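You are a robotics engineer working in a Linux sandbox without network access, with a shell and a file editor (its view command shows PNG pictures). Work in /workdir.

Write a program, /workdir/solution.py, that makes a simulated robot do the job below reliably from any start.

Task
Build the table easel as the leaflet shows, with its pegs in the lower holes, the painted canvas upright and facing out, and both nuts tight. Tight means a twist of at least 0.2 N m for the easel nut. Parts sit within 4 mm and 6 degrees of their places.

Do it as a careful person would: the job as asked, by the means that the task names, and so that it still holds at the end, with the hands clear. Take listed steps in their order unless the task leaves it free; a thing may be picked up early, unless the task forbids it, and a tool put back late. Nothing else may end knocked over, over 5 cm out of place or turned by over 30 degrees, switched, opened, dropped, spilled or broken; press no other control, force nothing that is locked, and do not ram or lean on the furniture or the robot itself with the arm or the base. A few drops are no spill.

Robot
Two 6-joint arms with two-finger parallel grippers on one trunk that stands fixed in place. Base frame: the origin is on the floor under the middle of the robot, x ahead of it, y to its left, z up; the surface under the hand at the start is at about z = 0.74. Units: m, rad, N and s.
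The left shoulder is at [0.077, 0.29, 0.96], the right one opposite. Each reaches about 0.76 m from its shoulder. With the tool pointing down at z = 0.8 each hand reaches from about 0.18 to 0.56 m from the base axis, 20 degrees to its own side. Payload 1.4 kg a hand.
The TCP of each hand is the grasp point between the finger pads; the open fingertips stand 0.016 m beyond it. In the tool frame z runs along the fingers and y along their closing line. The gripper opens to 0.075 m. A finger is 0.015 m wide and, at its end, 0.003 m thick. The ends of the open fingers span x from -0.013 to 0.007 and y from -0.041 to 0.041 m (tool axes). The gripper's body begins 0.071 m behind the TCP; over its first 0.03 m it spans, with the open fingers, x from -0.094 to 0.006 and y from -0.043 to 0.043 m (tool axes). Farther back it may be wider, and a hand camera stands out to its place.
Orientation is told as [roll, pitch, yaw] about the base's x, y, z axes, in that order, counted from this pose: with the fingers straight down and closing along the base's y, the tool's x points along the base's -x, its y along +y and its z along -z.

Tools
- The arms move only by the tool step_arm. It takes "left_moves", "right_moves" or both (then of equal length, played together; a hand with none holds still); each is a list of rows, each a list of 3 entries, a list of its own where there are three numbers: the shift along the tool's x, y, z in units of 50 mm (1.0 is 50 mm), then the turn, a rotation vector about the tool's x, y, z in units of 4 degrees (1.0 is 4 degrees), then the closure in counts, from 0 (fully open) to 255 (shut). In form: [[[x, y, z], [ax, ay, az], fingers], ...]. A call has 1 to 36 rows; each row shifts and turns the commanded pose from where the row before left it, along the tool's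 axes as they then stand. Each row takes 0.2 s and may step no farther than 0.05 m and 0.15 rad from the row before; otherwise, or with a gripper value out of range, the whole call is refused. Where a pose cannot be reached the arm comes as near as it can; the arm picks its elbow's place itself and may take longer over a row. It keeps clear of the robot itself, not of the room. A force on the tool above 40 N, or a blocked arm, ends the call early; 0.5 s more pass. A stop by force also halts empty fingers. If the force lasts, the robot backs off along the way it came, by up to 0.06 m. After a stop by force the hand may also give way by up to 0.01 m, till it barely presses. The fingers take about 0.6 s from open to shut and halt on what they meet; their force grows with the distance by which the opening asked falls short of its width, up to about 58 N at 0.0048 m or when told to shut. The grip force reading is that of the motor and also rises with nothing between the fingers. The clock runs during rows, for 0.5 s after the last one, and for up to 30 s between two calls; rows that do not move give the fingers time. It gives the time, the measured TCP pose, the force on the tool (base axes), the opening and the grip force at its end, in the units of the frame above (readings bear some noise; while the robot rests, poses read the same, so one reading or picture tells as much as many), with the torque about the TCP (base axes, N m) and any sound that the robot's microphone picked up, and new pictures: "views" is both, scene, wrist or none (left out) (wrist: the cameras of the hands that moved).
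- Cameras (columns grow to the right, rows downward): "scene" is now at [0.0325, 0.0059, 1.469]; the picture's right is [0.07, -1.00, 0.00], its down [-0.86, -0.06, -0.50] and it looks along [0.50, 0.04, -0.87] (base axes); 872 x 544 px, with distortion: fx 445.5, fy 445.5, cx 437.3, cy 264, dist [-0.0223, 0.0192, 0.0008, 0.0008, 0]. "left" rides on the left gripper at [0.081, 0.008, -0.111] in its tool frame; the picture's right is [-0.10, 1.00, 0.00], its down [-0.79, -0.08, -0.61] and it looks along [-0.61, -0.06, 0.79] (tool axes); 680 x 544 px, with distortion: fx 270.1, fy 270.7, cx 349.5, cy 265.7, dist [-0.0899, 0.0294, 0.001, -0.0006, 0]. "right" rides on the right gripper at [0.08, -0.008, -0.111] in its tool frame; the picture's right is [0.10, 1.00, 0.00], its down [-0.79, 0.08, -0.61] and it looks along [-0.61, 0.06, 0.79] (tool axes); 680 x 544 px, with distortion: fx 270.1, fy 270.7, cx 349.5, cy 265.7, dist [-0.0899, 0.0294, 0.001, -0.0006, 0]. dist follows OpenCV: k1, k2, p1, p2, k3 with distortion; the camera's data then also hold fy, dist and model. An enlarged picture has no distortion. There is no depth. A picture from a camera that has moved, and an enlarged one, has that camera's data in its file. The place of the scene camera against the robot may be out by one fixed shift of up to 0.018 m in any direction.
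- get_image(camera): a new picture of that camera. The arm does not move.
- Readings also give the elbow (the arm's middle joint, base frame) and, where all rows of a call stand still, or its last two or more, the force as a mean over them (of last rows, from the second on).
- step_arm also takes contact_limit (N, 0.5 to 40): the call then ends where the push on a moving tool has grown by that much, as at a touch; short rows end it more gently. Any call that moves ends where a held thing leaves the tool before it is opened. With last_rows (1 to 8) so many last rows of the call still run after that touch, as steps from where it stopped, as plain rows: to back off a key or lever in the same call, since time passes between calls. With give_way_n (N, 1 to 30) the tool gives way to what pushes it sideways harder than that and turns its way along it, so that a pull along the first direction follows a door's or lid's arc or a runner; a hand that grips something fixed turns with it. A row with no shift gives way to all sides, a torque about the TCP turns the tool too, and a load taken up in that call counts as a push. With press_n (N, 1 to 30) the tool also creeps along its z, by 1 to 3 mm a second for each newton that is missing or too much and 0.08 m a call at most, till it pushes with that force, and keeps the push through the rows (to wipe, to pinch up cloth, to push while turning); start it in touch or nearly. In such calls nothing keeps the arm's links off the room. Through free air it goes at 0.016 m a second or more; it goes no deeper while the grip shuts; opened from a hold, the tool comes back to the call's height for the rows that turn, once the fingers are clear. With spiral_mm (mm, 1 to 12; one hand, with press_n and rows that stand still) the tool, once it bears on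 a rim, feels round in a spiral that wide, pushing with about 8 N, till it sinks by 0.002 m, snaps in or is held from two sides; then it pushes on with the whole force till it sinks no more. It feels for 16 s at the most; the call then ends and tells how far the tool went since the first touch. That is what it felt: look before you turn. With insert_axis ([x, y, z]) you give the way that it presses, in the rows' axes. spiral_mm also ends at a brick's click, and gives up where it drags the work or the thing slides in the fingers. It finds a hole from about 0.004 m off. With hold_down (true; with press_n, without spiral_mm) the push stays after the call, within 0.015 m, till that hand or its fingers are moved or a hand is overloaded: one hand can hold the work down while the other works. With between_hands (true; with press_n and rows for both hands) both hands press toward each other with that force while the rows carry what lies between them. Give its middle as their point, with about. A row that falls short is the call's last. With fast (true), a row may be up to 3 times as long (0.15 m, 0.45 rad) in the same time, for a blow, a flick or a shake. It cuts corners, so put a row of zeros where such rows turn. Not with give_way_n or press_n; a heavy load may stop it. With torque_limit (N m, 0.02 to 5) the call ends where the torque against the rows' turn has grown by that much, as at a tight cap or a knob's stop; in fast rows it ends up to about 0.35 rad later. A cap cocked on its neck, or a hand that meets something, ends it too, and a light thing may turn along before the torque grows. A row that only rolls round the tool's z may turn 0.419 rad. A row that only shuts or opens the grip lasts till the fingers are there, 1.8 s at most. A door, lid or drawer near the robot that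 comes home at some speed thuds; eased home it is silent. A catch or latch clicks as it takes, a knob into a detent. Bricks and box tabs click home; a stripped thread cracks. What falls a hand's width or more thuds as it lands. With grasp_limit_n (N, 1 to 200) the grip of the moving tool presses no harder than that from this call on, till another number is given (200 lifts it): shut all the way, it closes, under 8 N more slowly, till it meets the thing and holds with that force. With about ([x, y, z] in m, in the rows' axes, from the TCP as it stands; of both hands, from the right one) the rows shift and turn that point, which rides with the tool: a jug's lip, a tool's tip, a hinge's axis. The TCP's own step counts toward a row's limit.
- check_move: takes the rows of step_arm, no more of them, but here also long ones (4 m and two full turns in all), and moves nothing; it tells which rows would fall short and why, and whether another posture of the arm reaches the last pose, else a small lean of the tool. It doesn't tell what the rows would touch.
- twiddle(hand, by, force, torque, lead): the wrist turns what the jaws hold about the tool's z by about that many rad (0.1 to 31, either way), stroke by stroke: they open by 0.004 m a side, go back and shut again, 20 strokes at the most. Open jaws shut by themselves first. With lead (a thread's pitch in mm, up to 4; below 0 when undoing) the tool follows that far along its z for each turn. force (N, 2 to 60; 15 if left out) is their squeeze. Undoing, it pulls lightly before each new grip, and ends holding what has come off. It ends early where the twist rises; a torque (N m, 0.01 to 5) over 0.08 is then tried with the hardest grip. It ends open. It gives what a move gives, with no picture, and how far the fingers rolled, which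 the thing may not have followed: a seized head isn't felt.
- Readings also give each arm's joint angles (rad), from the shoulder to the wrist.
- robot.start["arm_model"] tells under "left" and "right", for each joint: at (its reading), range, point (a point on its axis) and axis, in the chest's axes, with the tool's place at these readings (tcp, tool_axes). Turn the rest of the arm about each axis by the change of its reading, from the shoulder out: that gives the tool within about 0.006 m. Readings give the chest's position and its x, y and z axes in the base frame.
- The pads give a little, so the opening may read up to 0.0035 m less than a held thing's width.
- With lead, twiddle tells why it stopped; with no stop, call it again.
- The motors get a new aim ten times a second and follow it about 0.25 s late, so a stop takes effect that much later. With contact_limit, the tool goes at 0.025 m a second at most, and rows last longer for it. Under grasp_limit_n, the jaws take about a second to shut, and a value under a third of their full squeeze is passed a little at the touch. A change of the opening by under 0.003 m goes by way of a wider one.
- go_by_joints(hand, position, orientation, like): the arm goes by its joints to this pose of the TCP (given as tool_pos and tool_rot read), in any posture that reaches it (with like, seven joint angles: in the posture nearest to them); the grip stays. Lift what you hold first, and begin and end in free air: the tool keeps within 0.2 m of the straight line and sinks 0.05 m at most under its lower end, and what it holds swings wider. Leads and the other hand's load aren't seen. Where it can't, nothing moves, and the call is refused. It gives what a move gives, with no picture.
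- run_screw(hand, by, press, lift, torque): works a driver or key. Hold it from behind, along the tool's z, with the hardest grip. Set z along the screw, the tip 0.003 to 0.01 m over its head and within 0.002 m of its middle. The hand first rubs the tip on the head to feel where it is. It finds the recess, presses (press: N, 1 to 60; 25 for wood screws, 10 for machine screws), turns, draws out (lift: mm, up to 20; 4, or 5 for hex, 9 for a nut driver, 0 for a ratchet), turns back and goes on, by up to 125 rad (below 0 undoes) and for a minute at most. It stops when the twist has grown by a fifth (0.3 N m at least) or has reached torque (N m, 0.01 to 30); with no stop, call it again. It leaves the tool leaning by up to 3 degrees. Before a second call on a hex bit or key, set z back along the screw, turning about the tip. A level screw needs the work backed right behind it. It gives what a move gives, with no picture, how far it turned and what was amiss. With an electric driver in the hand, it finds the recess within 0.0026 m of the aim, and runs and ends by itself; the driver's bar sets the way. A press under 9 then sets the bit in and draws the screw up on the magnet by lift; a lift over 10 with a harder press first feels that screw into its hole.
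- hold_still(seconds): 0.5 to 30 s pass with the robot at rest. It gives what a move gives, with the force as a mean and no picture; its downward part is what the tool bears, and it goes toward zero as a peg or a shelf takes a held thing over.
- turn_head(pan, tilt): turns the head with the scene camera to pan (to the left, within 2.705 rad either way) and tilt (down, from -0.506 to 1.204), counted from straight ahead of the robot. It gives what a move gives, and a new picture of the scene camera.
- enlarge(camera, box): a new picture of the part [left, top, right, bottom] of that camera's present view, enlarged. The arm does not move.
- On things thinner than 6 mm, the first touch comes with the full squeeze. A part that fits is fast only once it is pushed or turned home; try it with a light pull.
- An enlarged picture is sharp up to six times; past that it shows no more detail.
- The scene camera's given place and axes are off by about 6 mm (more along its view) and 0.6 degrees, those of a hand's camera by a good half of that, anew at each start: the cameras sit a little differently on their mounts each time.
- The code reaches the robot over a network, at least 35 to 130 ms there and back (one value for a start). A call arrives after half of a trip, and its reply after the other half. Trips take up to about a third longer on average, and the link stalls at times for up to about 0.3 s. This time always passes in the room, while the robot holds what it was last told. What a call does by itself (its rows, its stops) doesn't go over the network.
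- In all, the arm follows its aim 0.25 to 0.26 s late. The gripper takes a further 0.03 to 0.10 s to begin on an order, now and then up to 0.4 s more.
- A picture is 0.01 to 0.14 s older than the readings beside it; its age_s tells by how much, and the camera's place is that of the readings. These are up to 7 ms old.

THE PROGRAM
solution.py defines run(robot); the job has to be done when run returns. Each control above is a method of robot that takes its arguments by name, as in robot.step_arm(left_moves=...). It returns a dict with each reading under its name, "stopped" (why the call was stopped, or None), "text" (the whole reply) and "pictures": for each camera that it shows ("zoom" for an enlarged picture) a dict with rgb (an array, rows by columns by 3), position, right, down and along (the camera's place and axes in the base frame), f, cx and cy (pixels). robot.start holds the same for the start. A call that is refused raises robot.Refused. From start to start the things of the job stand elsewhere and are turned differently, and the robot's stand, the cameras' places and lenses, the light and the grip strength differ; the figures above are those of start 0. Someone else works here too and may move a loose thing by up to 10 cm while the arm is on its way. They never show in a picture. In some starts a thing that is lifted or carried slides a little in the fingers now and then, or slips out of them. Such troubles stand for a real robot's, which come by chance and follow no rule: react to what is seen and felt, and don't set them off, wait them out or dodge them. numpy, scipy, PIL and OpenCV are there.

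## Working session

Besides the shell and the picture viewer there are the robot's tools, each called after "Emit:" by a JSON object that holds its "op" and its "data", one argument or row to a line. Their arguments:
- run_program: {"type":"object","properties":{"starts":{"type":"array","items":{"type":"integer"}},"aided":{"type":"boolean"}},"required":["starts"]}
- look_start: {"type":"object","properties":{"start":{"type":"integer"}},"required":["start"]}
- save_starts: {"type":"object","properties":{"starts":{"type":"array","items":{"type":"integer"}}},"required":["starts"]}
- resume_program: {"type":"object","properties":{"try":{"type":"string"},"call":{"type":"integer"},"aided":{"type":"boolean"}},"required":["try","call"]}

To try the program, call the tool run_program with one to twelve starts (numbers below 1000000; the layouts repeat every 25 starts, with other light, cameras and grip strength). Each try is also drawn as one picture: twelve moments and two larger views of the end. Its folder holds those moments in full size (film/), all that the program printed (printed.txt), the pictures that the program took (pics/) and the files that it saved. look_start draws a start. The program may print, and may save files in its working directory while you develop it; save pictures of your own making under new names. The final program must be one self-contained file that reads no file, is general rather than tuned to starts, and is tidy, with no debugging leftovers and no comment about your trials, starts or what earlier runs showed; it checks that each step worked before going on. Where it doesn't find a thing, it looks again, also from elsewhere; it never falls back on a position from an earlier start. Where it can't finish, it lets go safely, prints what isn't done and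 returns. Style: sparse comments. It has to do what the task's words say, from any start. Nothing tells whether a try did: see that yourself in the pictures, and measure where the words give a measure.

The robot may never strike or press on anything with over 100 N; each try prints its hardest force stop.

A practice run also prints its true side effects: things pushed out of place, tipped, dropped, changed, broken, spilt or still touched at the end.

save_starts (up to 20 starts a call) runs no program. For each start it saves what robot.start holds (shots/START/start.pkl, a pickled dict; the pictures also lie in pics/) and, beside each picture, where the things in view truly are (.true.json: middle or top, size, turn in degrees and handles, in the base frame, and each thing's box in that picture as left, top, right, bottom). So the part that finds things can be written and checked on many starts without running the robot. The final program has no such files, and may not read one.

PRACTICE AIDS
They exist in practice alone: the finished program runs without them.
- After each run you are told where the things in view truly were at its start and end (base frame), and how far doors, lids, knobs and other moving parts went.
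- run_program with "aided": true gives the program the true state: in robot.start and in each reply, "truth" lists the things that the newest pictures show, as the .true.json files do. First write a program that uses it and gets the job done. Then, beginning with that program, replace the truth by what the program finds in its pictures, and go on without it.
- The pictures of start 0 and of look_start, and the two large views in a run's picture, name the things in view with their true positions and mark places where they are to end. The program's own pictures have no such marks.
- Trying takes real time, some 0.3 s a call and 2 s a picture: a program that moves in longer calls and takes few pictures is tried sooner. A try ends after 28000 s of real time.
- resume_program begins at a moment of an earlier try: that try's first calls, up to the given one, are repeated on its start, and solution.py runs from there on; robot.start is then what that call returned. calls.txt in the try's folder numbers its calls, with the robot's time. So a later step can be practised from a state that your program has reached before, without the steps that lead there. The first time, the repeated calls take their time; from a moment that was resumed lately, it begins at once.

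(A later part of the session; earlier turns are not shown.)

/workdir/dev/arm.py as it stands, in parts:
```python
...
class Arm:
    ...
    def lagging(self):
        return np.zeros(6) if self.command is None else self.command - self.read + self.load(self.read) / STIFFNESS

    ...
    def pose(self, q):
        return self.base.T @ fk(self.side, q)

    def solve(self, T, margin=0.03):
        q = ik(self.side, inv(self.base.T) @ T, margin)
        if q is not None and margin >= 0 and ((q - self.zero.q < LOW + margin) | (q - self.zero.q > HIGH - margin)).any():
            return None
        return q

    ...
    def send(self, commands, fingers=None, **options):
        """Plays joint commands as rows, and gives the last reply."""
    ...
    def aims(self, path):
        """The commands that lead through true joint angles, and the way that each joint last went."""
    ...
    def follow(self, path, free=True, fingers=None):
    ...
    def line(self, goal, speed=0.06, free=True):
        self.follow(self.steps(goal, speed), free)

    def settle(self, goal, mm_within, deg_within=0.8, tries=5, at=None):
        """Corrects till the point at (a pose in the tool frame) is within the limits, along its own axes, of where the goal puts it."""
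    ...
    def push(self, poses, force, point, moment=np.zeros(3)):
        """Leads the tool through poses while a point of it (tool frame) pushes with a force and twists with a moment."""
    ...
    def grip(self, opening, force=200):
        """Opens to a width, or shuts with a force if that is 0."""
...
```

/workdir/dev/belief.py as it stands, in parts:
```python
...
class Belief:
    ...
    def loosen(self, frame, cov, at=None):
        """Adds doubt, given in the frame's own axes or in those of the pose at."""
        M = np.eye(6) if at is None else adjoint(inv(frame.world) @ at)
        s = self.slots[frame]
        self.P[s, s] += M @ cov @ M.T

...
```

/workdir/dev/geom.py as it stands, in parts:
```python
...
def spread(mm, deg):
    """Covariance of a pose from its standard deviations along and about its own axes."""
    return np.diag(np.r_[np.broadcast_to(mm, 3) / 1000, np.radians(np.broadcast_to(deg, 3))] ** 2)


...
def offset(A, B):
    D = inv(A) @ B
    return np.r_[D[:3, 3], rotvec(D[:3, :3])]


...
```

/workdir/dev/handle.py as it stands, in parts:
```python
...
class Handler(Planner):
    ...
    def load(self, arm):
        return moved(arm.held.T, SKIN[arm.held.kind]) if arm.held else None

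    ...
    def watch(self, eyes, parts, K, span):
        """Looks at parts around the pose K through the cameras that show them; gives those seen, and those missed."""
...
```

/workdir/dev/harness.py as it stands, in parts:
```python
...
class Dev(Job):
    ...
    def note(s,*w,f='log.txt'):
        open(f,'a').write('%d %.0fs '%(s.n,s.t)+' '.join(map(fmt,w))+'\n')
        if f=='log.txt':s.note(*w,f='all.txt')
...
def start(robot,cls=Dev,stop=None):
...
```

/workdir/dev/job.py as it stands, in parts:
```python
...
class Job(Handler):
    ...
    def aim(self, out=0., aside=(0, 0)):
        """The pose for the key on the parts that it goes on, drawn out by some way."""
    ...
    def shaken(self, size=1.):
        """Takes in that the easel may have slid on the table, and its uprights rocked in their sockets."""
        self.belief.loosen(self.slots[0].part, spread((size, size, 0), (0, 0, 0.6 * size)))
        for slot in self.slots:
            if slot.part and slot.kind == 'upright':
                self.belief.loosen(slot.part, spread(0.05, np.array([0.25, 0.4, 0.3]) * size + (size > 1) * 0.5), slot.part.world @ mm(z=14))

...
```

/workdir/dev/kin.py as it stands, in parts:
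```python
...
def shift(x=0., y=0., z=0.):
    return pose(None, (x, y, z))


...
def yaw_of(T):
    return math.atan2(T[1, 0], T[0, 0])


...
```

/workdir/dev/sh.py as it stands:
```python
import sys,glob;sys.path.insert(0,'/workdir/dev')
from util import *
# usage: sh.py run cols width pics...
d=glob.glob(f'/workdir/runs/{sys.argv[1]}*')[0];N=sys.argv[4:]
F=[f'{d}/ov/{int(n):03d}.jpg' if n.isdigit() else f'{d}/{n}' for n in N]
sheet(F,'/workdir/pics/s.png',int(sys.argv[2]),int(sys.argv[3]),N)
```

```bash
cd /workdir/runs; tail -30 031_start4/log.txt | cut -c1-190 | grep -v -e '^ ' | sed 's/A.ax \[[^]]*\] //' | tail -9; sed -n '/^--- 730 /,$p' 031_start4/replies.txt | grep -v -e right_ -e chest -e elbow -e "head pan" -e allow | cut -c1-200 | paste -s -d' ' | sed 's/---/\n/g; s/left_//g'; tail -22 031_start4/calls.txt | head -14; cd ..; n=$(ls runs/031_start4/ov | tail -1 | cut -c1-3); n=$((10#$n)); python dev/sh.py 031_start4 3 600 149 150 153 154 $n film/11_1266s.png
```

```text
724 1246s grip xyz [ 0.2 -0.4 -1. ] yaw 0.0 lagNm [-0.1, -0.6, -0.06, 0.03, -0.02, -0.01] M 0.03 F [0.5 0.4 0. ] w 25.1 6.8
725 1251s stroke13 xyz [ 2.2  1.8 -1.7] yaw -140.9 lagNm [0.04, 1.22, -1.88, 0.21, -0.11, -0.1] M 0.06 F [-4.4 -0.3 -0.2] w 25.1 5.9
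729 1258s back xyz [0.3 0.8 1. ] yaw 0.0 lagNm [-0.43, 1.15, -0.95, 0.08, 0.08, 0.09] M -0.03 F [-1.6  1.  -1.1] w 37.0 0.1
733 1262s grip xyz [-0.9  0.7 -0.5] yaw 0.0 lagNm [0.12, -0.12, -0.62, 0.06, -0.0, 0.01] M -0.02 F [-2.3  0.2 -0.2] w 25.4 6.5
734 1266s STOPPED step_arm stopped in row 14 (left hand): the held thing left the tool; the commanded pose is now the measured one
734 1266s Traceback (most recent call last):
arm.Trouble: the left arm was stopped: stopped in row 14 (left hand): the held thing left the tool; the commanded pose is now the measured one

734 1266s MARK failed 21:18:27 cpu 9

 730 step_arm time_s: 1259.4 tool_pos: [0.4808, 0.0843, 1.0095] tool_rot: [-0.3, -0.524, 0.867] wrist_force: [0.4, 0.4, 0.1] moment: [0.02, 0.0, 0.01] gripper_width: 0.037 grasp_force: 0.0 joint angles: [0.545, 0.461, 0.0, 1.19, 1.072, 2.009, 1.236] 
 731 step_arm time_s: 1260.4 tool_pos: [0.48, 0.0879, 1.0102] tool_rot: [-0.293, -0.524, 0.869] wrist_force: [2.6, -1.6, 1.3] moment: [-0.06, -0.03, 0.03] gripper_width: 0.037 grasp_force: 0.0 joint angles: [0.538, 0.457, 0.0, 1.19, 1.08, 2.009, 1.234] 
 732 step_arm time_s: 1261.5 tool_pos: [0.4795, 0.0874, 1.0099] tool_rot: [-0.296, -0.523, 0.869] wrist_force: [-2.4, 0.6, 0.2] moment: [-0.01, -0.04, -0.01] gripper_width: 0.0254 grasp_force: 6.1 joint angles: [0.539, 0.454, 0.0, 1.197, 1.075, 2.009, 1.234] 
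 733 step_arm time_s: 1262.3 tool_pos: [0.4796, 0.0877, 1.01] tool_rot: [-0.296, -0.523, 0.869] wrist_force: [-2.3, 0.2, -0.2] mean force: [-1.32, 0.98, 0.14] moment: [0.03, -0.01, -0.02] gripper_width: 0.0254 grasp_force: 6.5 joint angles: [0.539, 0.454, 0.0, 1.197, 1.075, 2.009, 1.234] 
 734 step_arm time_s: 1265.6 tool_pos: [0.4778, 0.1092, 1.0048] tool_rot: [-0.159, -0.829, -0.688] wrist_force: [1.5, 0.8, 0.8] moment: [-0.02, 0.01, -0.04] gripper_width: 0.0026 grasp_force: 0.1 joint angles: [0.3, 0.225, 0.0, 1.644, 0.529, 1.134, -0.286] stopped in row 14 (left hand): the held thing left the tool; the commanded pose is now the measured one
713 1229.0 s step_arm
714 1229.9 s go_by_joints
715 1230.0 s enlarge
716 1231.4 s step_arm
717 1232.3 s step_arm
718 1236.9 s step_arm
719 1237.9 s step_arm
720 1238.8 s step_arm
721 1243.5 s step_arm
722 1244.3 s go_by_joints
723 1245.4 s step_arm
724 1246.3 s step_arm
725 1250.7 s step_arm
726 1251.9 s step_arm
```

View /workdir/pics/s.png

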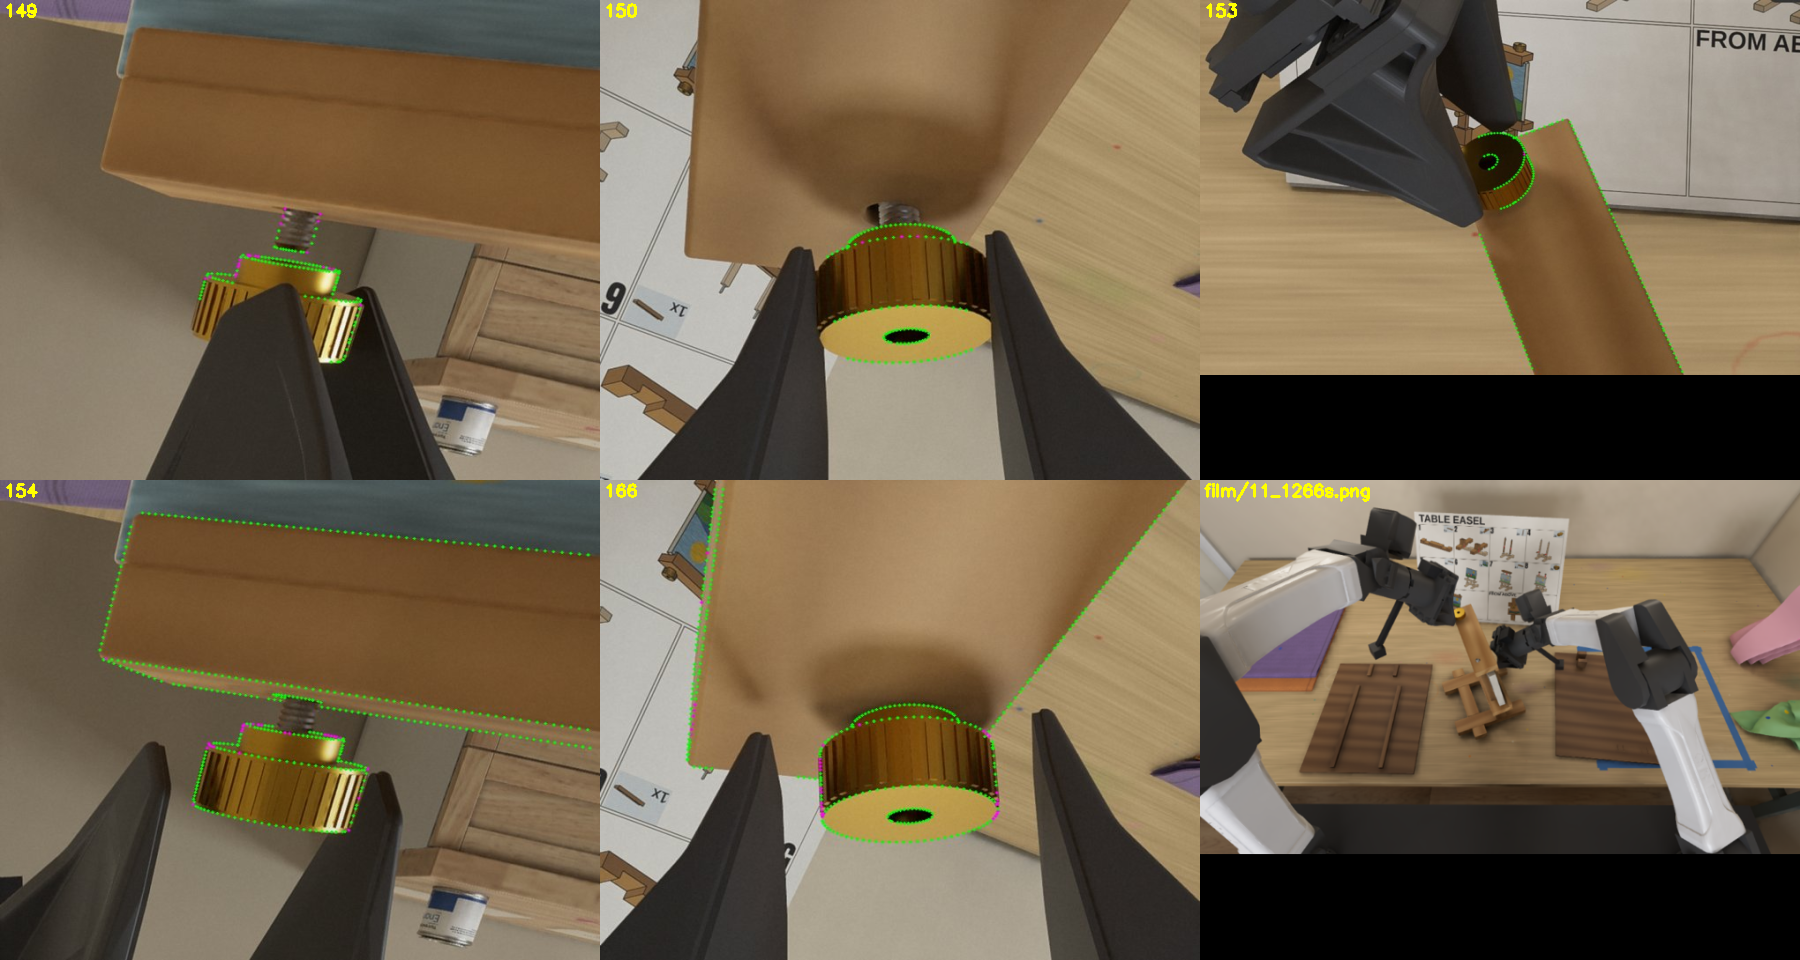

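```bash
cd /workdir; cat > solution.py <<'E'
import sys;sys.path.insert(0,'/workdir/dev')
from harness import *
class X(Dev):
    def state(s,arm,tag,T0):
        K=s.aim();ax=K[:3,2]
        D=inv(K)@arm.T@inv(T0)
        s.note(tag,'xyz',np.round(D[:3,3]*1e3,1),'yaw %.1f'%math.degrees(yaw_of(D)),'lag',np.round(arm.lagging()*STIFFNESS,2).tolist(),'M %.2f'%(np.array(s.reply[arm.name+'_moment'])@ax),'F',arm.force,'w %.1f'%(arm.opening*1e3),s.reply[arm.name+'_grasp_force'])
    def peek(s,arm,nut,slot,eyes):
        s.belief.loosen(nut,spread((.2,.2,.5),(.5,.5,0)));s.shaken(2)
        head=s.slots[9].part
        seen,missed=s.watch(eyes,[nut,head,slot.on[0].part],nut.world,0.07)
        s.note('peek',len(seen),len(missed),np.round((inv(head.world)@nut.world)[:3,3]*1e3,1),offset(s.aim(),nut.world))
    def build(s):
        arm=s.arms[0];slot=s.slots[10]
        old=pickle.load(open('/workdir/runs/031_start4/ck_589.pkl','rb'));T0=inv(old.arms[0].held.T)
        nut=[t for t in s.things if t.kind=='nut' and t.parent][0]
        now=lambda:yaw_of(inv(s.aim())@arm.T@inv(T0))
        def path(a,b,z=0,step=.13):
            n=int(abs(a-b)/step)+1
            return [s.aim(z)@pose(rz(a+(b-a)*k/n))@T0 for k in range(1,n+1)]
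        def J(P):return [arm.solve(T,-1) for T in P]
        arm.line(shift(z=.02)@arm.T);arm.grip(.045)
        arm.follow(J(path(now(),-1.2,.02)));s.peek(arm,nut,slot,[arm,None]);s.peek(arm,nut,slot,[arm])
        arm.line(path(-1.2,-1.2)[0]);arm.settle(path(-1.2,-1.2)[0],1,1,2,inv(T0));arm.grip(0,200);s.state(arm,'hard',T0)
        for a in np.arange(-1.2,-.7,.04):
            arm.follow(J(path(a,a+.04)),False);s.state(arm,'undo',T0)
        arm.follow(J(path(now(),0)),False);s.state(arm,'undone',T0)
        for step,force in ((.04,200),(.13,25)):
            arm.grip(0,force);s.state(arm,'grip',T0)
            r=arm.send(arm.aims(J(path(now(),-1.9,0,step)))[0],torque_limit=.12);s.state(arm,'limit',T0)
            arm.grip(0,200);s.state(arm,'rest',T0)
            arm.follow(J(path(now(),now()+.1,0,.02)),False);s.state(arm,'undo',T0)
            arm.follow(J(path(now(),0)),False);s.state(arm,'undone',T0)
        arm.send(arm.aims(J(path(now(),-1.9,0,.04)))[0],torque_limit=.12);s.state(arm,'limit',T0)
        for tau in (.15,.25,.35,.45,.6,.75,.9,1.1,1.3,1.6):
            for _ in range(4):
                a=now()
                arm.push(path(a,a-.01)*3,0*EZ,(0,0,0),-tau*s.aim()[:3,2]);s.state(arm,'tau %.2f'%tau,T0)
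                if a-now()<.012:break
            if now()<-2.3:break
        arm.grip(.037);s.peek(arm,nut,slot,[arm])
def run(robot):
    start(robot,X)
E
export OMP_NUM_THREADS=1 OPENBLAS_NUM_THREADS=1; python -c "import solution"
```

```text
(no output)
```

Emit:
{"op": "resume_program", "data": {
  "try": "031_start4",
  "call": 734
}}

```text
start 4: the program ran to its end; ended at 1381 s after 79 calls; force stops 0; side effects: none; picture: runs/032_start4/film.png
truly, at the start (base frame, m): easel cross rail middle [0.543, 0.031, 0.749], turned 57.0 degrees; easel foot middle [0.388, -0.153, 0.772], turned -95.0 degrees; easel upright middle [0.276, 0.332, 0.76], turned -1.0 degrees; ledge peg middle [0.313, -0.272, 0.752], turned -95.0 degrees; easel foot middle [0.383, -0.218, 0.772], turned -95.0 degrees; easel upright middle [0.326, 0.332, 0.76], turned -1.0 degrees; ledge peg middle [0.309, -0.326, 0.752], turned -95.0 degrees; easel ledge middle [0.445, 0.38, 0.764], turned 95.0 degrees; painted canvas middle [0.546, -0.261, 0.81], turned -95.0 degrees; easel head rail middle [0.582, 0.353, 0.751], turned -61.0 degrees; easel nut middle [0.489, -0.314, 0.753], turned -49.0 degrees; easel nut middle [0.429, -0.039, 0.747], turned -89.0 degrees; canvas board middle [0.428, -0.251, 0.758], turned -95.0 degrees; upright board middle [0.401, 0.331, 0.747], turned -91.0 degrees
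truly, at the end (base frame, m): easel cross rail middle [0.426, 0.113, 0.749], turned -8.0 degrees; easel foot middle [0.479, 0.067, 0.766], turned -10.0 degrees; easel upright middle [0.361, 0.084, 0.877], turned -8.0 degrees; ledge peg middle [0.476, 0.045, 0.825], turned 21.0 degrees; easel foot middle [0.361, 0.084, 0.766], turned -8.0 degrees; easel upright middle [0.479, 0.067, 0.877], turned -9.0 degrees; ledge peg middle [0.358, 0.063, 0.825], turned -2.0 degrees; easel ledge middle [0.418, 0.06, 0.841], turned -8.0 degrees; painted canvas middle [0.418, 0.068, 0.909], turned -9.0 degrees; easel head rail middle [0.422, 0.088, 0.976], turned -9.0 degrees; easel nut middle [0.493, -0.315, 0.753], turned -49.0 degrees; easel nut middle [0.482, 0.09, 0.992], turned 4.0 degrees; canvas board middle [0.431, -0.251, 0.758], turned -95.0 degrees; table easel leaflet middle [0.803, 0.041, 0.873], turned -95.0 degrees; upright board middle [0.401, 0.331, 0.747], turned -91.0 degrees
end 813 1381 s sim, 309 s real
```

```bash
cd /workdir/runs; cut -c1-190 032_start4/log.txt | head -120
```

```text
734 1266s RESUMED /workdir/runs/031_start4 734
735 1266s anchor left [1.0, -3.0, 7.0, -4.0, 2.0, 3.0] [-0.3, 0.22, 0.08, -1.05, -0.43, -0.28]
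741 1272s peek 3 0 [58.1  1.  13.6] [-0.2 -0.0 0.4|-0.1 0.5 -0.3]
742 1272s peek 2 1 [58.5  1.  13.7] [-0.1 -0.0 0.5|0.0 0.5 -0.3]
747 1278s hard xyz [ 0.9 -0.8  0.2] yaw -68.7 lag [-0.03, -0.33, -0.11, 0.01, 0.0, 0.02] M -0.02 F [-0.9  0.7  0.5] w 25.1 50.2
748 1279s undo xyz [-0.4 -0.5  0.4] yaw -66.9 lag [-0.07, -1.22, 0.51, 0.14, 0.05, 0.14] M -0.11 F [ 3.4 -0.1  0.4] w 25.1 49.7
749 1280s undo xyz [-0.4 -1.  -0.1] yaw -64.7 lag [0.02, 0.93, -0.98, 0.12, 0.05, 0.15] M -0.13 F [-0.6  1.1  1.5] w 25.1 50.2
750 1281s undo xyz [-0.1 -1.1  0.4] yaw -62.2 lag [-0.0, -0.26, -0.88, 0.12, 0.03, 0.12] M -0.08 F [-0.5  1.5 -1.4] w 25.1 50
751 1282s undo xyz [ 0.3 -0.9  0.2] yaw -60.0 lag [-0.11, -0.25, -1.01, 0.14, 0.06, 0.14] M -0.05 F [-0.6 -0.1 -1.5] w 25.1 49.4
752 1283s undo xyz [ 0.3 -0.7 -0.4] yaw -57.8 lag [-0.21, 1.02, -1.34, 0.18, 0.08, 0.14] M -0.04 F [-1.9  1.1 -0.1] w 25.1 50.1
753 1284s undo xyz [ 0.6 -1.1 -0.1] yaw -55.5 lag [-0.14, 0.68, -0.7, 0.12, 0.06, 0.15] M -0.05 F [-1.4  1.6  0.3] w 25.1 50.5
754 1286s undo xyz [ 0.4 -1.   0.4] yaw -53.3 lag [-0.19, -0.29, -0.92, 0.14, 0.08, 0.16] M -0.10 F [-1.1  0.8 -1.7] w 25.1 49.8
755 1287s undo xyz [ 0.5 -0.8 -0. ] yaw -50.9 lag [-0.14, 0.82, -0.91, 0.14, 0.05, 0.15] M -0.04 F [-2.   2.2 -0.1] w 25.1 50
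756 1288s undo xyz [ 0.7 -0.5 -0. ] yaw -48.4 lag [-0.24, 0.84, -0.94, 0.13, 0.06, 0.13] M -0.06 F [-2.2  1.6  0.2] w 25.1 49.9
757 1289s undo xyz [ 0.6 -0.5 -0.1] yaw -46.1 lag [-0.16, 0.9, -1.06, 0.14, 0.04, 0.12] M -0.04 F [-1.2  1.1 -0.5] w 25.1 49.6
758 1290s undo xyz [ 0.5 -0.8 -0.1] yaw -43.9 lag [-0.12, 0.82, -0.93, 0.13, 0.04, 0.13] M -0.04 F [-2.   1.3 -0.2] w 25.1 49.8
759 1291s undo xyz [ 0.5 -0.7  0. ] yaw -41.5 lag [-0.07, 0.82, -0.89, 0.13, 0.02, 0.12] M -0.06 F [-2.3  2.2 -0.6] w 25.1 49.3
760 1292s undo xyz [ 0.7 -0.2 -0.2] yaw -39.5 lag [-0.37, 1.09, -1.41, 0.19, 0.09, 0.16] M -0.08 F [-1.9  1.4  0.4] w 25.1 50.1
761 1294s undone xyz [ 0.6  0.5 -0.2] yaw -0.1 lag [-0.25, 0.83, -0.97, 0.1, 0.02, 0.11] M -0.04 F [-2.2  1.8 -2.2] w 25.1 49.9
763 1296s grip xyz [0.6 0.4 0. ] yaw -0.1 lag [-0.05, -0.23, -0.0, 0.01, 0.0, 0.04] M -0.00 F [ 0.5  1.1 -0.4] w 25.1 50.5
764 1307s STOPPED step_arm stopped in row 32 (left hand): the torque grew by the amount asked; the commanded pose is now the measured one
764 1307s limit xyz [3.3 3.6 2.2] yaw -68.2 lag [0.0, 0.0, 0.0, 0.0, 0.0, 0.0] M -0.00 F [0.4 0.2 0.5] w 25.1 49.7
767 1310s rest xyz [-1.6  1.1  0. ] yaw -69.7 lag [0.04, -0.27, -0.07, 0.01, -0.0, 0.02] M -0.03 F [-0.4 -0.4 -0.7] w 25.1 49.9
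768 1312s undo xyz [-0.2 -0.9  1. ] yaw -65.1 lag [-0.43, -1.8, -0.18, 0.01, 0.17, 0.26] M -0.11 F [-0.3 -0.1 -1.2] w 25.1 49.6
769 1315s undone xyz [0.  1.  0.2] yaw -0.0 lag [-0.29, 0.9, -0.91, 0.07, 0.04, 0.1] M -0.07 F [-1.9  2.  -2.3] w 25.1 50.3
771 1317s grip xyz [0.  0.9 0.2] yaw -0.0 lag [-0.11, -0.24, -0.06, 0.01, 0.0, 0.02] M -0.02 F [-0.7  1.  -1.8] w 25.1 26.6
772 1320s STOPPED step_arm stopped in row 11 (left hand): the torque grew by the amount asked; the commanded pose is now the measured one
772 1320s limit xyz [3.7 2.6 1.9] yaw -70.9 lag [0.0, 0.0, 0.0, 0.0, 0.0, 0.0] M -0.02 F [-0.6 -0.4 -0.4] w 25.1 26.3
775 1323s rest xyz [-0.7  0.7 -0.1] yaw -72.1 lag [-0.03, -0.29, -0.08, 0.01, -0.0, 0.02] M -0.02 F [-0.5  0.3 -0.5] w 25.1 48.6
776 1325s undo xyz [-0.6  0.3  0.8] yaw -67.2 lag [-0.45, -1.21, 0.64, -0.07, 0.14, 0.21] M -0.12 F [ 2.8 -1.6  0.8] w 25.1 48.6
777 1328s undone xyz [0.2 1.4 0.3] yaw -0.4 lag [-0.33, 1.64, -2.17, 0.21, 0.04, 0.15] M -0.06 F [-1.6  2.2 -0.9] w 25.1 48.4
778 1339s STOPPED step_arm stopped in row 32 (left hand): the torque grew by the amount asked; the commanded pose is now the measured one
778 1339s limit xyz [3.  3.9 2.4] yaw -69.3 lag [0.0, 0.0, 0.0, 0.0, 0.0, 0.0] M 0.01 F [ 0.3 -0.7  0.6] w 25.1 49.1
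780 1341s tau 0.15 xyz [-1.  -0.   0.2] yaw -70.6 lag [-0.49, 0.96, -0.94, -0.05, 0.06, 0.06] M -0.05 F [-2.   1.1 -1.6] w 25.1 48.4
781 1342s tau 0.15 xyz [-1.2 -0.1  0.3] yaw -71.4 lag [0.42, 1.08, -0.15, -0.12, -0.18, -0.13] M 0.13 F [-0.2  0.1  0. ] w 25.1 48.5
782 1344s tau 0.15 xyz [-1.2 -0.2  0.4] yaw -72.0 lag [0.52, 1.13, -0.22, -0.11, -0.21, -0.16] M 0.12 F [-1.8 -0.9 -0.5] w 25.1 48.8
783 1345s tau 0.25 xyz [-1.1 -0.4  0.4] yaw -73.1 lag [0.27, 0.97, -0.9, -0.06, -0.2, -0.15] M 0.11 F [-2.7 -0.5 -1.7] w 25.1 48.5
784 1346s tau 0.25 xyz [-1.2 -0.5  0.3] yaw -74.4 lag [0.34, 1.02, -0.16, -0.12, -0.2, -0.14] M 0.14 F [-0.8 -0.3 -0.9] w 25.1 48.9
785 1348s tau 0.25 xyz [-1.  -1.   0.4] yaw -75.6 lag [0.38, 0.8, -0.6, -0.08, -0.21, -0.15] M 0.18 F [-1.8  0.6 -2.6] w 25.1 49
786 1349s tau 0.25 xyz [-0.9 -0.7  0.7] yaw -76.8 lag [0.19, -0.24, 0.85, -0.12, -0.17, -0.15] M 0.16 F [ 0.8 -1.   1.4] w 25.1 48.6
787 1350s tau 0.35 xyz [-1.1 -0.8  0.3] yaw -78.5 lag [0.04, 1.01, -0.32, -0.03, -0.18, -0.16] M 0.20 F [-0.7 -0.6  0. ] w 25.1 48.6
788 1351s tau 0.35 xyz [-0.8 -1.2  0.4] yaw -79.8 lag [0.19, 0.85, -0.88, 0.04, -0.23, -0.21] M 0.18 F [-2.4 -0.4 -1.1] w 25.1 48.7
789 1353s tau 0.35 xyz [-1.1 -1.4  0.5] yaw -81.4 lag [0.24, 0.83, -0.79, 0.02, -0.22, -0.19] M 0.19 F [-1.2 -0.7 -1.1] w 25.1 48.5
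790 1354s tau 0.35 xyz [-1.1 -2.   0.2] yaw -82.7 lag [0.38, 0.71, -0.66, 0.02, -0.25, -0.22] M 0.23 F [-1.7 -1.2 -0.7] w 25.1 48.7
791 1355s tau 0.45 xyz [-1.6 -2.   0.2] yaw -84.5 lag [0.18, 0.88, -0.21, 0.04, -0.24, -0.25] M 0.23 F [-1.9 -0.3 -0.6] w 25.1 49.2
792 1356s tau 0.45 xyz [-2.  -2.7  0.3] yaw -86.4 lag [0.17, 0.77, -0.88, 0.03, -0.2, -0.25] M 0.20 F [-1.4 -1.2 -2. ] w 25.1 48.5
793 1358s tau 0.45 xyz [-2.1 -3.1  0.1] yaw -88.2 lag [0.22, 0.81, -1.07, 0.07, -0.19, -0.29] M 0.18 F [-1.6 -1.1 -2.8] w 25.1 48.4
794 1359s tau 0.45 xyz [-3.5 -3.6  0.1] yaw -90.1 lag [0.28, 1.02, -1.41, 0.1, -0.15, -0.31] M 0.19 F [-1.2 -0.8 -1.5] w 25.1 48.8
795 1360s tau 0.60 xyz [-4.2 -5.   0.1] yaw -92.9 lag [0.17, 0.45, -0.6, -0.03, -0.13, -0.28] M 0.22 F [-2.3 -1.6 -1.7] w 25.1 48.4
796 1362s tau 0.60 xyz [-5.5 -6.1  0.2] yaw -95.6 lag [0.34, 0.75, -1.13, 0.05, -0.1, -0.37] M 0.25 F [-2.2 -1.3 -1.8] w 25.1 48.8
797 1363s tau 0.60 xyz [-5.7 -7.1 -0.1] yaw -97.7 lag [0.64, 0.57, -0.89, 0.05, 0.02, -0.48] M 0.26 F [-0.4 -1.6 -0.4] w 25.1 48.5
798 1364s tau 0.60 xyz [-6.5 -7.3 -0.3] yaw -99.9 lag [0.66, 0.69, -1.17, 0.07, 0.07, -0.48] M 0.30 F [-2.6 -2.  -0.9] w 25.1 49.2
799 1365s tau 0.75 xyz [-8.6 -8.5 -0.3] yaw -103.0 lag [0.61, 0.51, -1.01, -0.01, 0.11, -0.5] M 0.27 F [-1.9 -1.7 -1.1] w 25.1 49
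800 1366s tau 0.75 xyz [-9.6 -8.6 -0.3] yaw -106.2 lag [0.67, 0.86, -1.61, 0.05, 0.15, -0.48] M 0.24 F [-1.2 -1.2 -2. ] w 24.8 49.1
801 1368s tau 0.75 xyz [-10.3  -8.3  -0. ] yaw -109.0 lag [0.63, 0.65, -1.18, -0.05, 0.18, -0.53] M 0.27 F [-3.  -1.8 -2.5] w 24.8 48.3
802 1369s tau 0.75 xyz [-11.5  -8.1  -0.1] yaw -111.6 lag [0.67, 0.74, -1.35, -0.06, 0.21, -0.59] M 0.30 F [-2.8 -1.2 -1.7] w 24.8 48.5
803 1370s tau 0.90 xyz [-13.5  -9.1   0.1] yaw -114.5 lag [0.66, 0.85, -1.64, -0.08, 0.24, -0.67] M 0.31 F [-2.3 -2.6 -0.6] w 24.8 48.4
804 1372s tau 0.90 xyz [-15.   -9.4   0.2] yaw -117.6 lag [0.78, 0.98, -1.84, -0.1, 0.29, -0.63] M 0.33 F [-2.2 -1.8 -1.3] w 24.8 48.3
805 1373s tau 0.90 xyz [-15.9  -9.3   0.3] yaw -120.4 lag [0.76, 0.84, -1.65, -0.16, 0.34, -0.68] M 0.31 F [-2.7 -1.7 -1. ] w 24.8 48.5
806 1374s tau 0.90 xyz [-17.   -9.    0.3] yaw -122.8 lag [0.92, 0.99, -1.81, -0.18, 0.34, -0.74] M 0.27 F [-3.5 -1.1 -0.2] w 24.8 48.6
807 1375s tau 1.10 xyz [-19.5 -10.2   0.4] yaw -125.7 lag [0.9, 1.02, -2.08, -0.23, 0.39, -0.82] M 0.32 F [-2.8 -2.3  0.1] w 24.8 48.7
808 1377s tau 1.10 xyz [-19.2 -10.1   0.3] yaw -128.6 lag [0.99, 1.01, -2.08, -0.25, 0.39, -0.78] M 0.36 F [-3.8 -1.5  0.1] w 25.1 48.8
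809 1378s tau 1.10 xyz [-18.7  -9.3   0.7] yaw -131.4 lag [0.74, 0.62, -1.49, -0.35, 0.45, -0.74] M 0.34 F [-2.4 -2.1 -0.3] w 25.1 49.1
810 1379s tau 1.10 xyz [-17.9  -8.6   0.6] yaw -134.1 lag [0.8, 0.72, -1.56, -0.35, 0.41, -0.73] M 0.32 F [-2.9 -1.3 -0.1] w 24.8 48.3
813 1381s peek 0 3 [58.5  1.  13.7] [-0.1 -0.0 0.5|0.0 0.5 -0.3]
```

```bash
cd /workdir/runs; for r in 031 032; do grep -e '^---' -e right_wrist_force ${r}_start4/replies.txt | paste - - | awk 'NR%7==0' | tail -11 | cut -c1-70; done; grep -e '^---' -e right_wrist_force 031_start4/replies.txt | paste - - | tail -2
```

```text
--- 655 go_by_joints	right_wrist_force: [-0.2, -0.2, 16.0]
--- 662 go_by_joints	right_wrist_force: [-0.7, -0.7, 16.1]
--- 669 go_by_joints	right_wrist_force: [0.2, -0.3, 15.3]
--- 677 go_by_joints	right_wrist_force: [-0.7, -1.5, 14.5]
--- 684 go_by_joints	right_wrist_force: [-0.2, -1.0, 15.5]
--- 691 step_arm	right_wrist_force: [-0.4, 0.4, 16.6]
--- 699 step_arm	right_wrist_force: [-1.3, 0.0, 15.8]
--- 706 step_arm	right_wrist_force: [-0.2, 0.6, 15.6]
--- 713 step_arm	right_wrist_force: [-0.4, 0.6, 15.2]
--- 721 step_arm	right_wrist_force: [-0.2, 0.4, 15.3]
--- 728 step_arm	right_wrist_force: [-0.8, -0.1, 15.6]
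--- 744 step_arm	right_wrist_force: [-1.3, -0.7, 1.6]
--- 751 step_arm	right_wrist_force: [-0.3, -0.2, 0.3]
--- 758 step_arm	right_wrist_force: [-0.6, 0.6, 0.2]
--- 765 go_by_joints	right_wrist_force: [0.2, -0.2, 0.7]
--- 772 step_arm	right_wrist_force: [0.1, -0.6, -0.1]
--- 779 go_by_joints	right_wrist_force: [0.8, 0.4, 0.2]
--- 786 step_arm	right_wrist_force: [-0.2, 0.1, 0.6]
--- 793 step_arm	right_wrist_force: [-0.3, -0.6, -0.2]
--- 800 step_arm	right_wrist_force: [-0.4, 0.1, 0.5]
--- 807 step_arm	right_wrist_force: [0.6, -0.4, 0.7]
--- 733 step_arm	right_wrist_force: [-1.1, -0.8, 16.1]
--- 734 step_arm	right_wrist_force: [-0.9, 0.7, 0.0]
```

```bash
cd /workdir; wc -l dev/*.py; cat solution.py; ls runs | tail -20
```

```text
   238 dev/arm.py
   107 dev/belief.py
   158 dev/bench.py
    85 dev/body.py
    50 dev/dims.py
    21 dev/dims2.py
    33 dev/explore.py
   135 dev/find.py
   159 dev/geom.py
   206 dev/handle.py
    54 dev/harness.py
   322 dev/job.py
   149 dev/kin.py
    27 dev/mock.py
    23 dev/parts.py
   361 dev/plan.py
     6 dev/sh.py
     5 dev/sub.py
    15 dev/truth.py
    38 dev/util.py
   266 dev/vision.py
   289 dev/vision_old.py
  2747 total
import sys;sys.path.insert(0,'/workdir/dev')
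from harness import *
class X(Dev):
    def state(s,arm,tag,T0):
        K=s.aim();ax=K[:3,2]
        D=inv(K)@arm.T@inv(T0)
        s.note(tag,'xyz',np.round(D[:3,3]*1e3,1),'yaw %.1f'%math.degrees(yaw_of(D)),'lag',np.round(arm.lagging()*STIFFNESS,2).tolist(),'M %.2f'%(np.array(s.reply[arm.name+'_moment'])@ax),'F',arm.force,'w %.1f'%(arm.opening*1e3),s.reply[arm.name+'_grasp_force'])
    def peek(s,arm,nut,slot,eyes):
        s.belief.loosen(nut,spread((.2,.2,.5),(.5,.5,0)));s.shaken(2)
        head=s.slots[9].part
        seen,missed=s.watch(eyes,[nut,head,slot.on[0].part],nut.world,0.07)
        s.note('peek',len(seen),len(missed),np.round((inv(head.world)@nut.world)[:3,3]*1e3,1),offset(s.aim(),nut.world))
    def build(s):
        arm=s.arms[0];slot=s.slots[10]
        old=pickle.load(open('/workdir/runs/031_start4/ck_589.pkl','rb'));T0=inv(old.arms[0].held.T)
        nut=[t for t in s.things if t.kind=='nut' and t.parent][0]
        now=lambda:yaw_of(inv(s.aim())@arm.T@inv(T0))
        def path(a,b,z=0,step=.13):
            n=int(abs(a-b)/step)+1
            return [s.aim(z)@pose(rz(a+(b-a)*k/n))@T0 for k in range(1,n+1)]
        def J(P):return [arm.solve(T,-1) for T in P]
        arm.line(shift(z=.02)@arm.T);arm.grip(.045)
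        arm.follow(J(path(now(),-1.2,.02)));s.peek(arm,nut,slot,[arm,None]);s.peek(arm,nut,slot,[arm])
        arm.line(path(-1.2,-1.2)[0]);arm.settle(path(-1.2,-1.2)[0],1,1,2,inv(T0));arm.grip(0,200);s.state(arm,'hard',T0)
        for a in np.arange(-1.2,-.7,.04):
            arm.follow(J(path(a,a+.04)),False);s.state(arm,'undo',T0)
        arm.follow(J(path(now(),0)),False);s.state(arm,'undone',T0)
        for step,force in ((.04,200),(.13,25)):
            arm.grip(0,force);s.state(arm,'grip',T0)
            r=arm.send(arm.aims(J(path(now(),-1.9,0,step)))[0],torque_limit=.12);s.state(arm,'limit',T0)
            arm.grip(0,200);s.state(arm,'rest',T0)
            arm.follow(J(path(now(),now()+.1,0,.02)),False);s.state(arm,'undo',T0)
            arm.follow(J(path(now(),0)),False);s.state(arm,'undone',T0)
        arm.send(arm.aims(J(path(now(),-1.9,0,.04)))[0],torque_limit=.12);s.state(arm,'limit',T0)
        for tau in (.15,.25,.35,.45,.6,.75,.9,1.1,1.3,1.6):
            for _ in range(4):
                a=now()
                arm.push(path(a,a-.01)*3,0*EZ,(0,0,0),-tau*s.aim()[:3,2]);s.state(arm,'tau %.2f'%tau,T0)
                if a-now()<.012:break
            if now()<-2.3:break
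        arm.grip(.037);s.peek(arm,nut,slot,[arm])
def run(robot):
    start(robot,X)
015_start5
016_start5
017_start5
018_start5
019_start0
020_start5
021_start5
022_start5
023_start5
024_start5
025_start5
026_start5
027_start5
028_start4
028_start5
029_start4
030_start4
031_start4
032_start4
marks.txt
```

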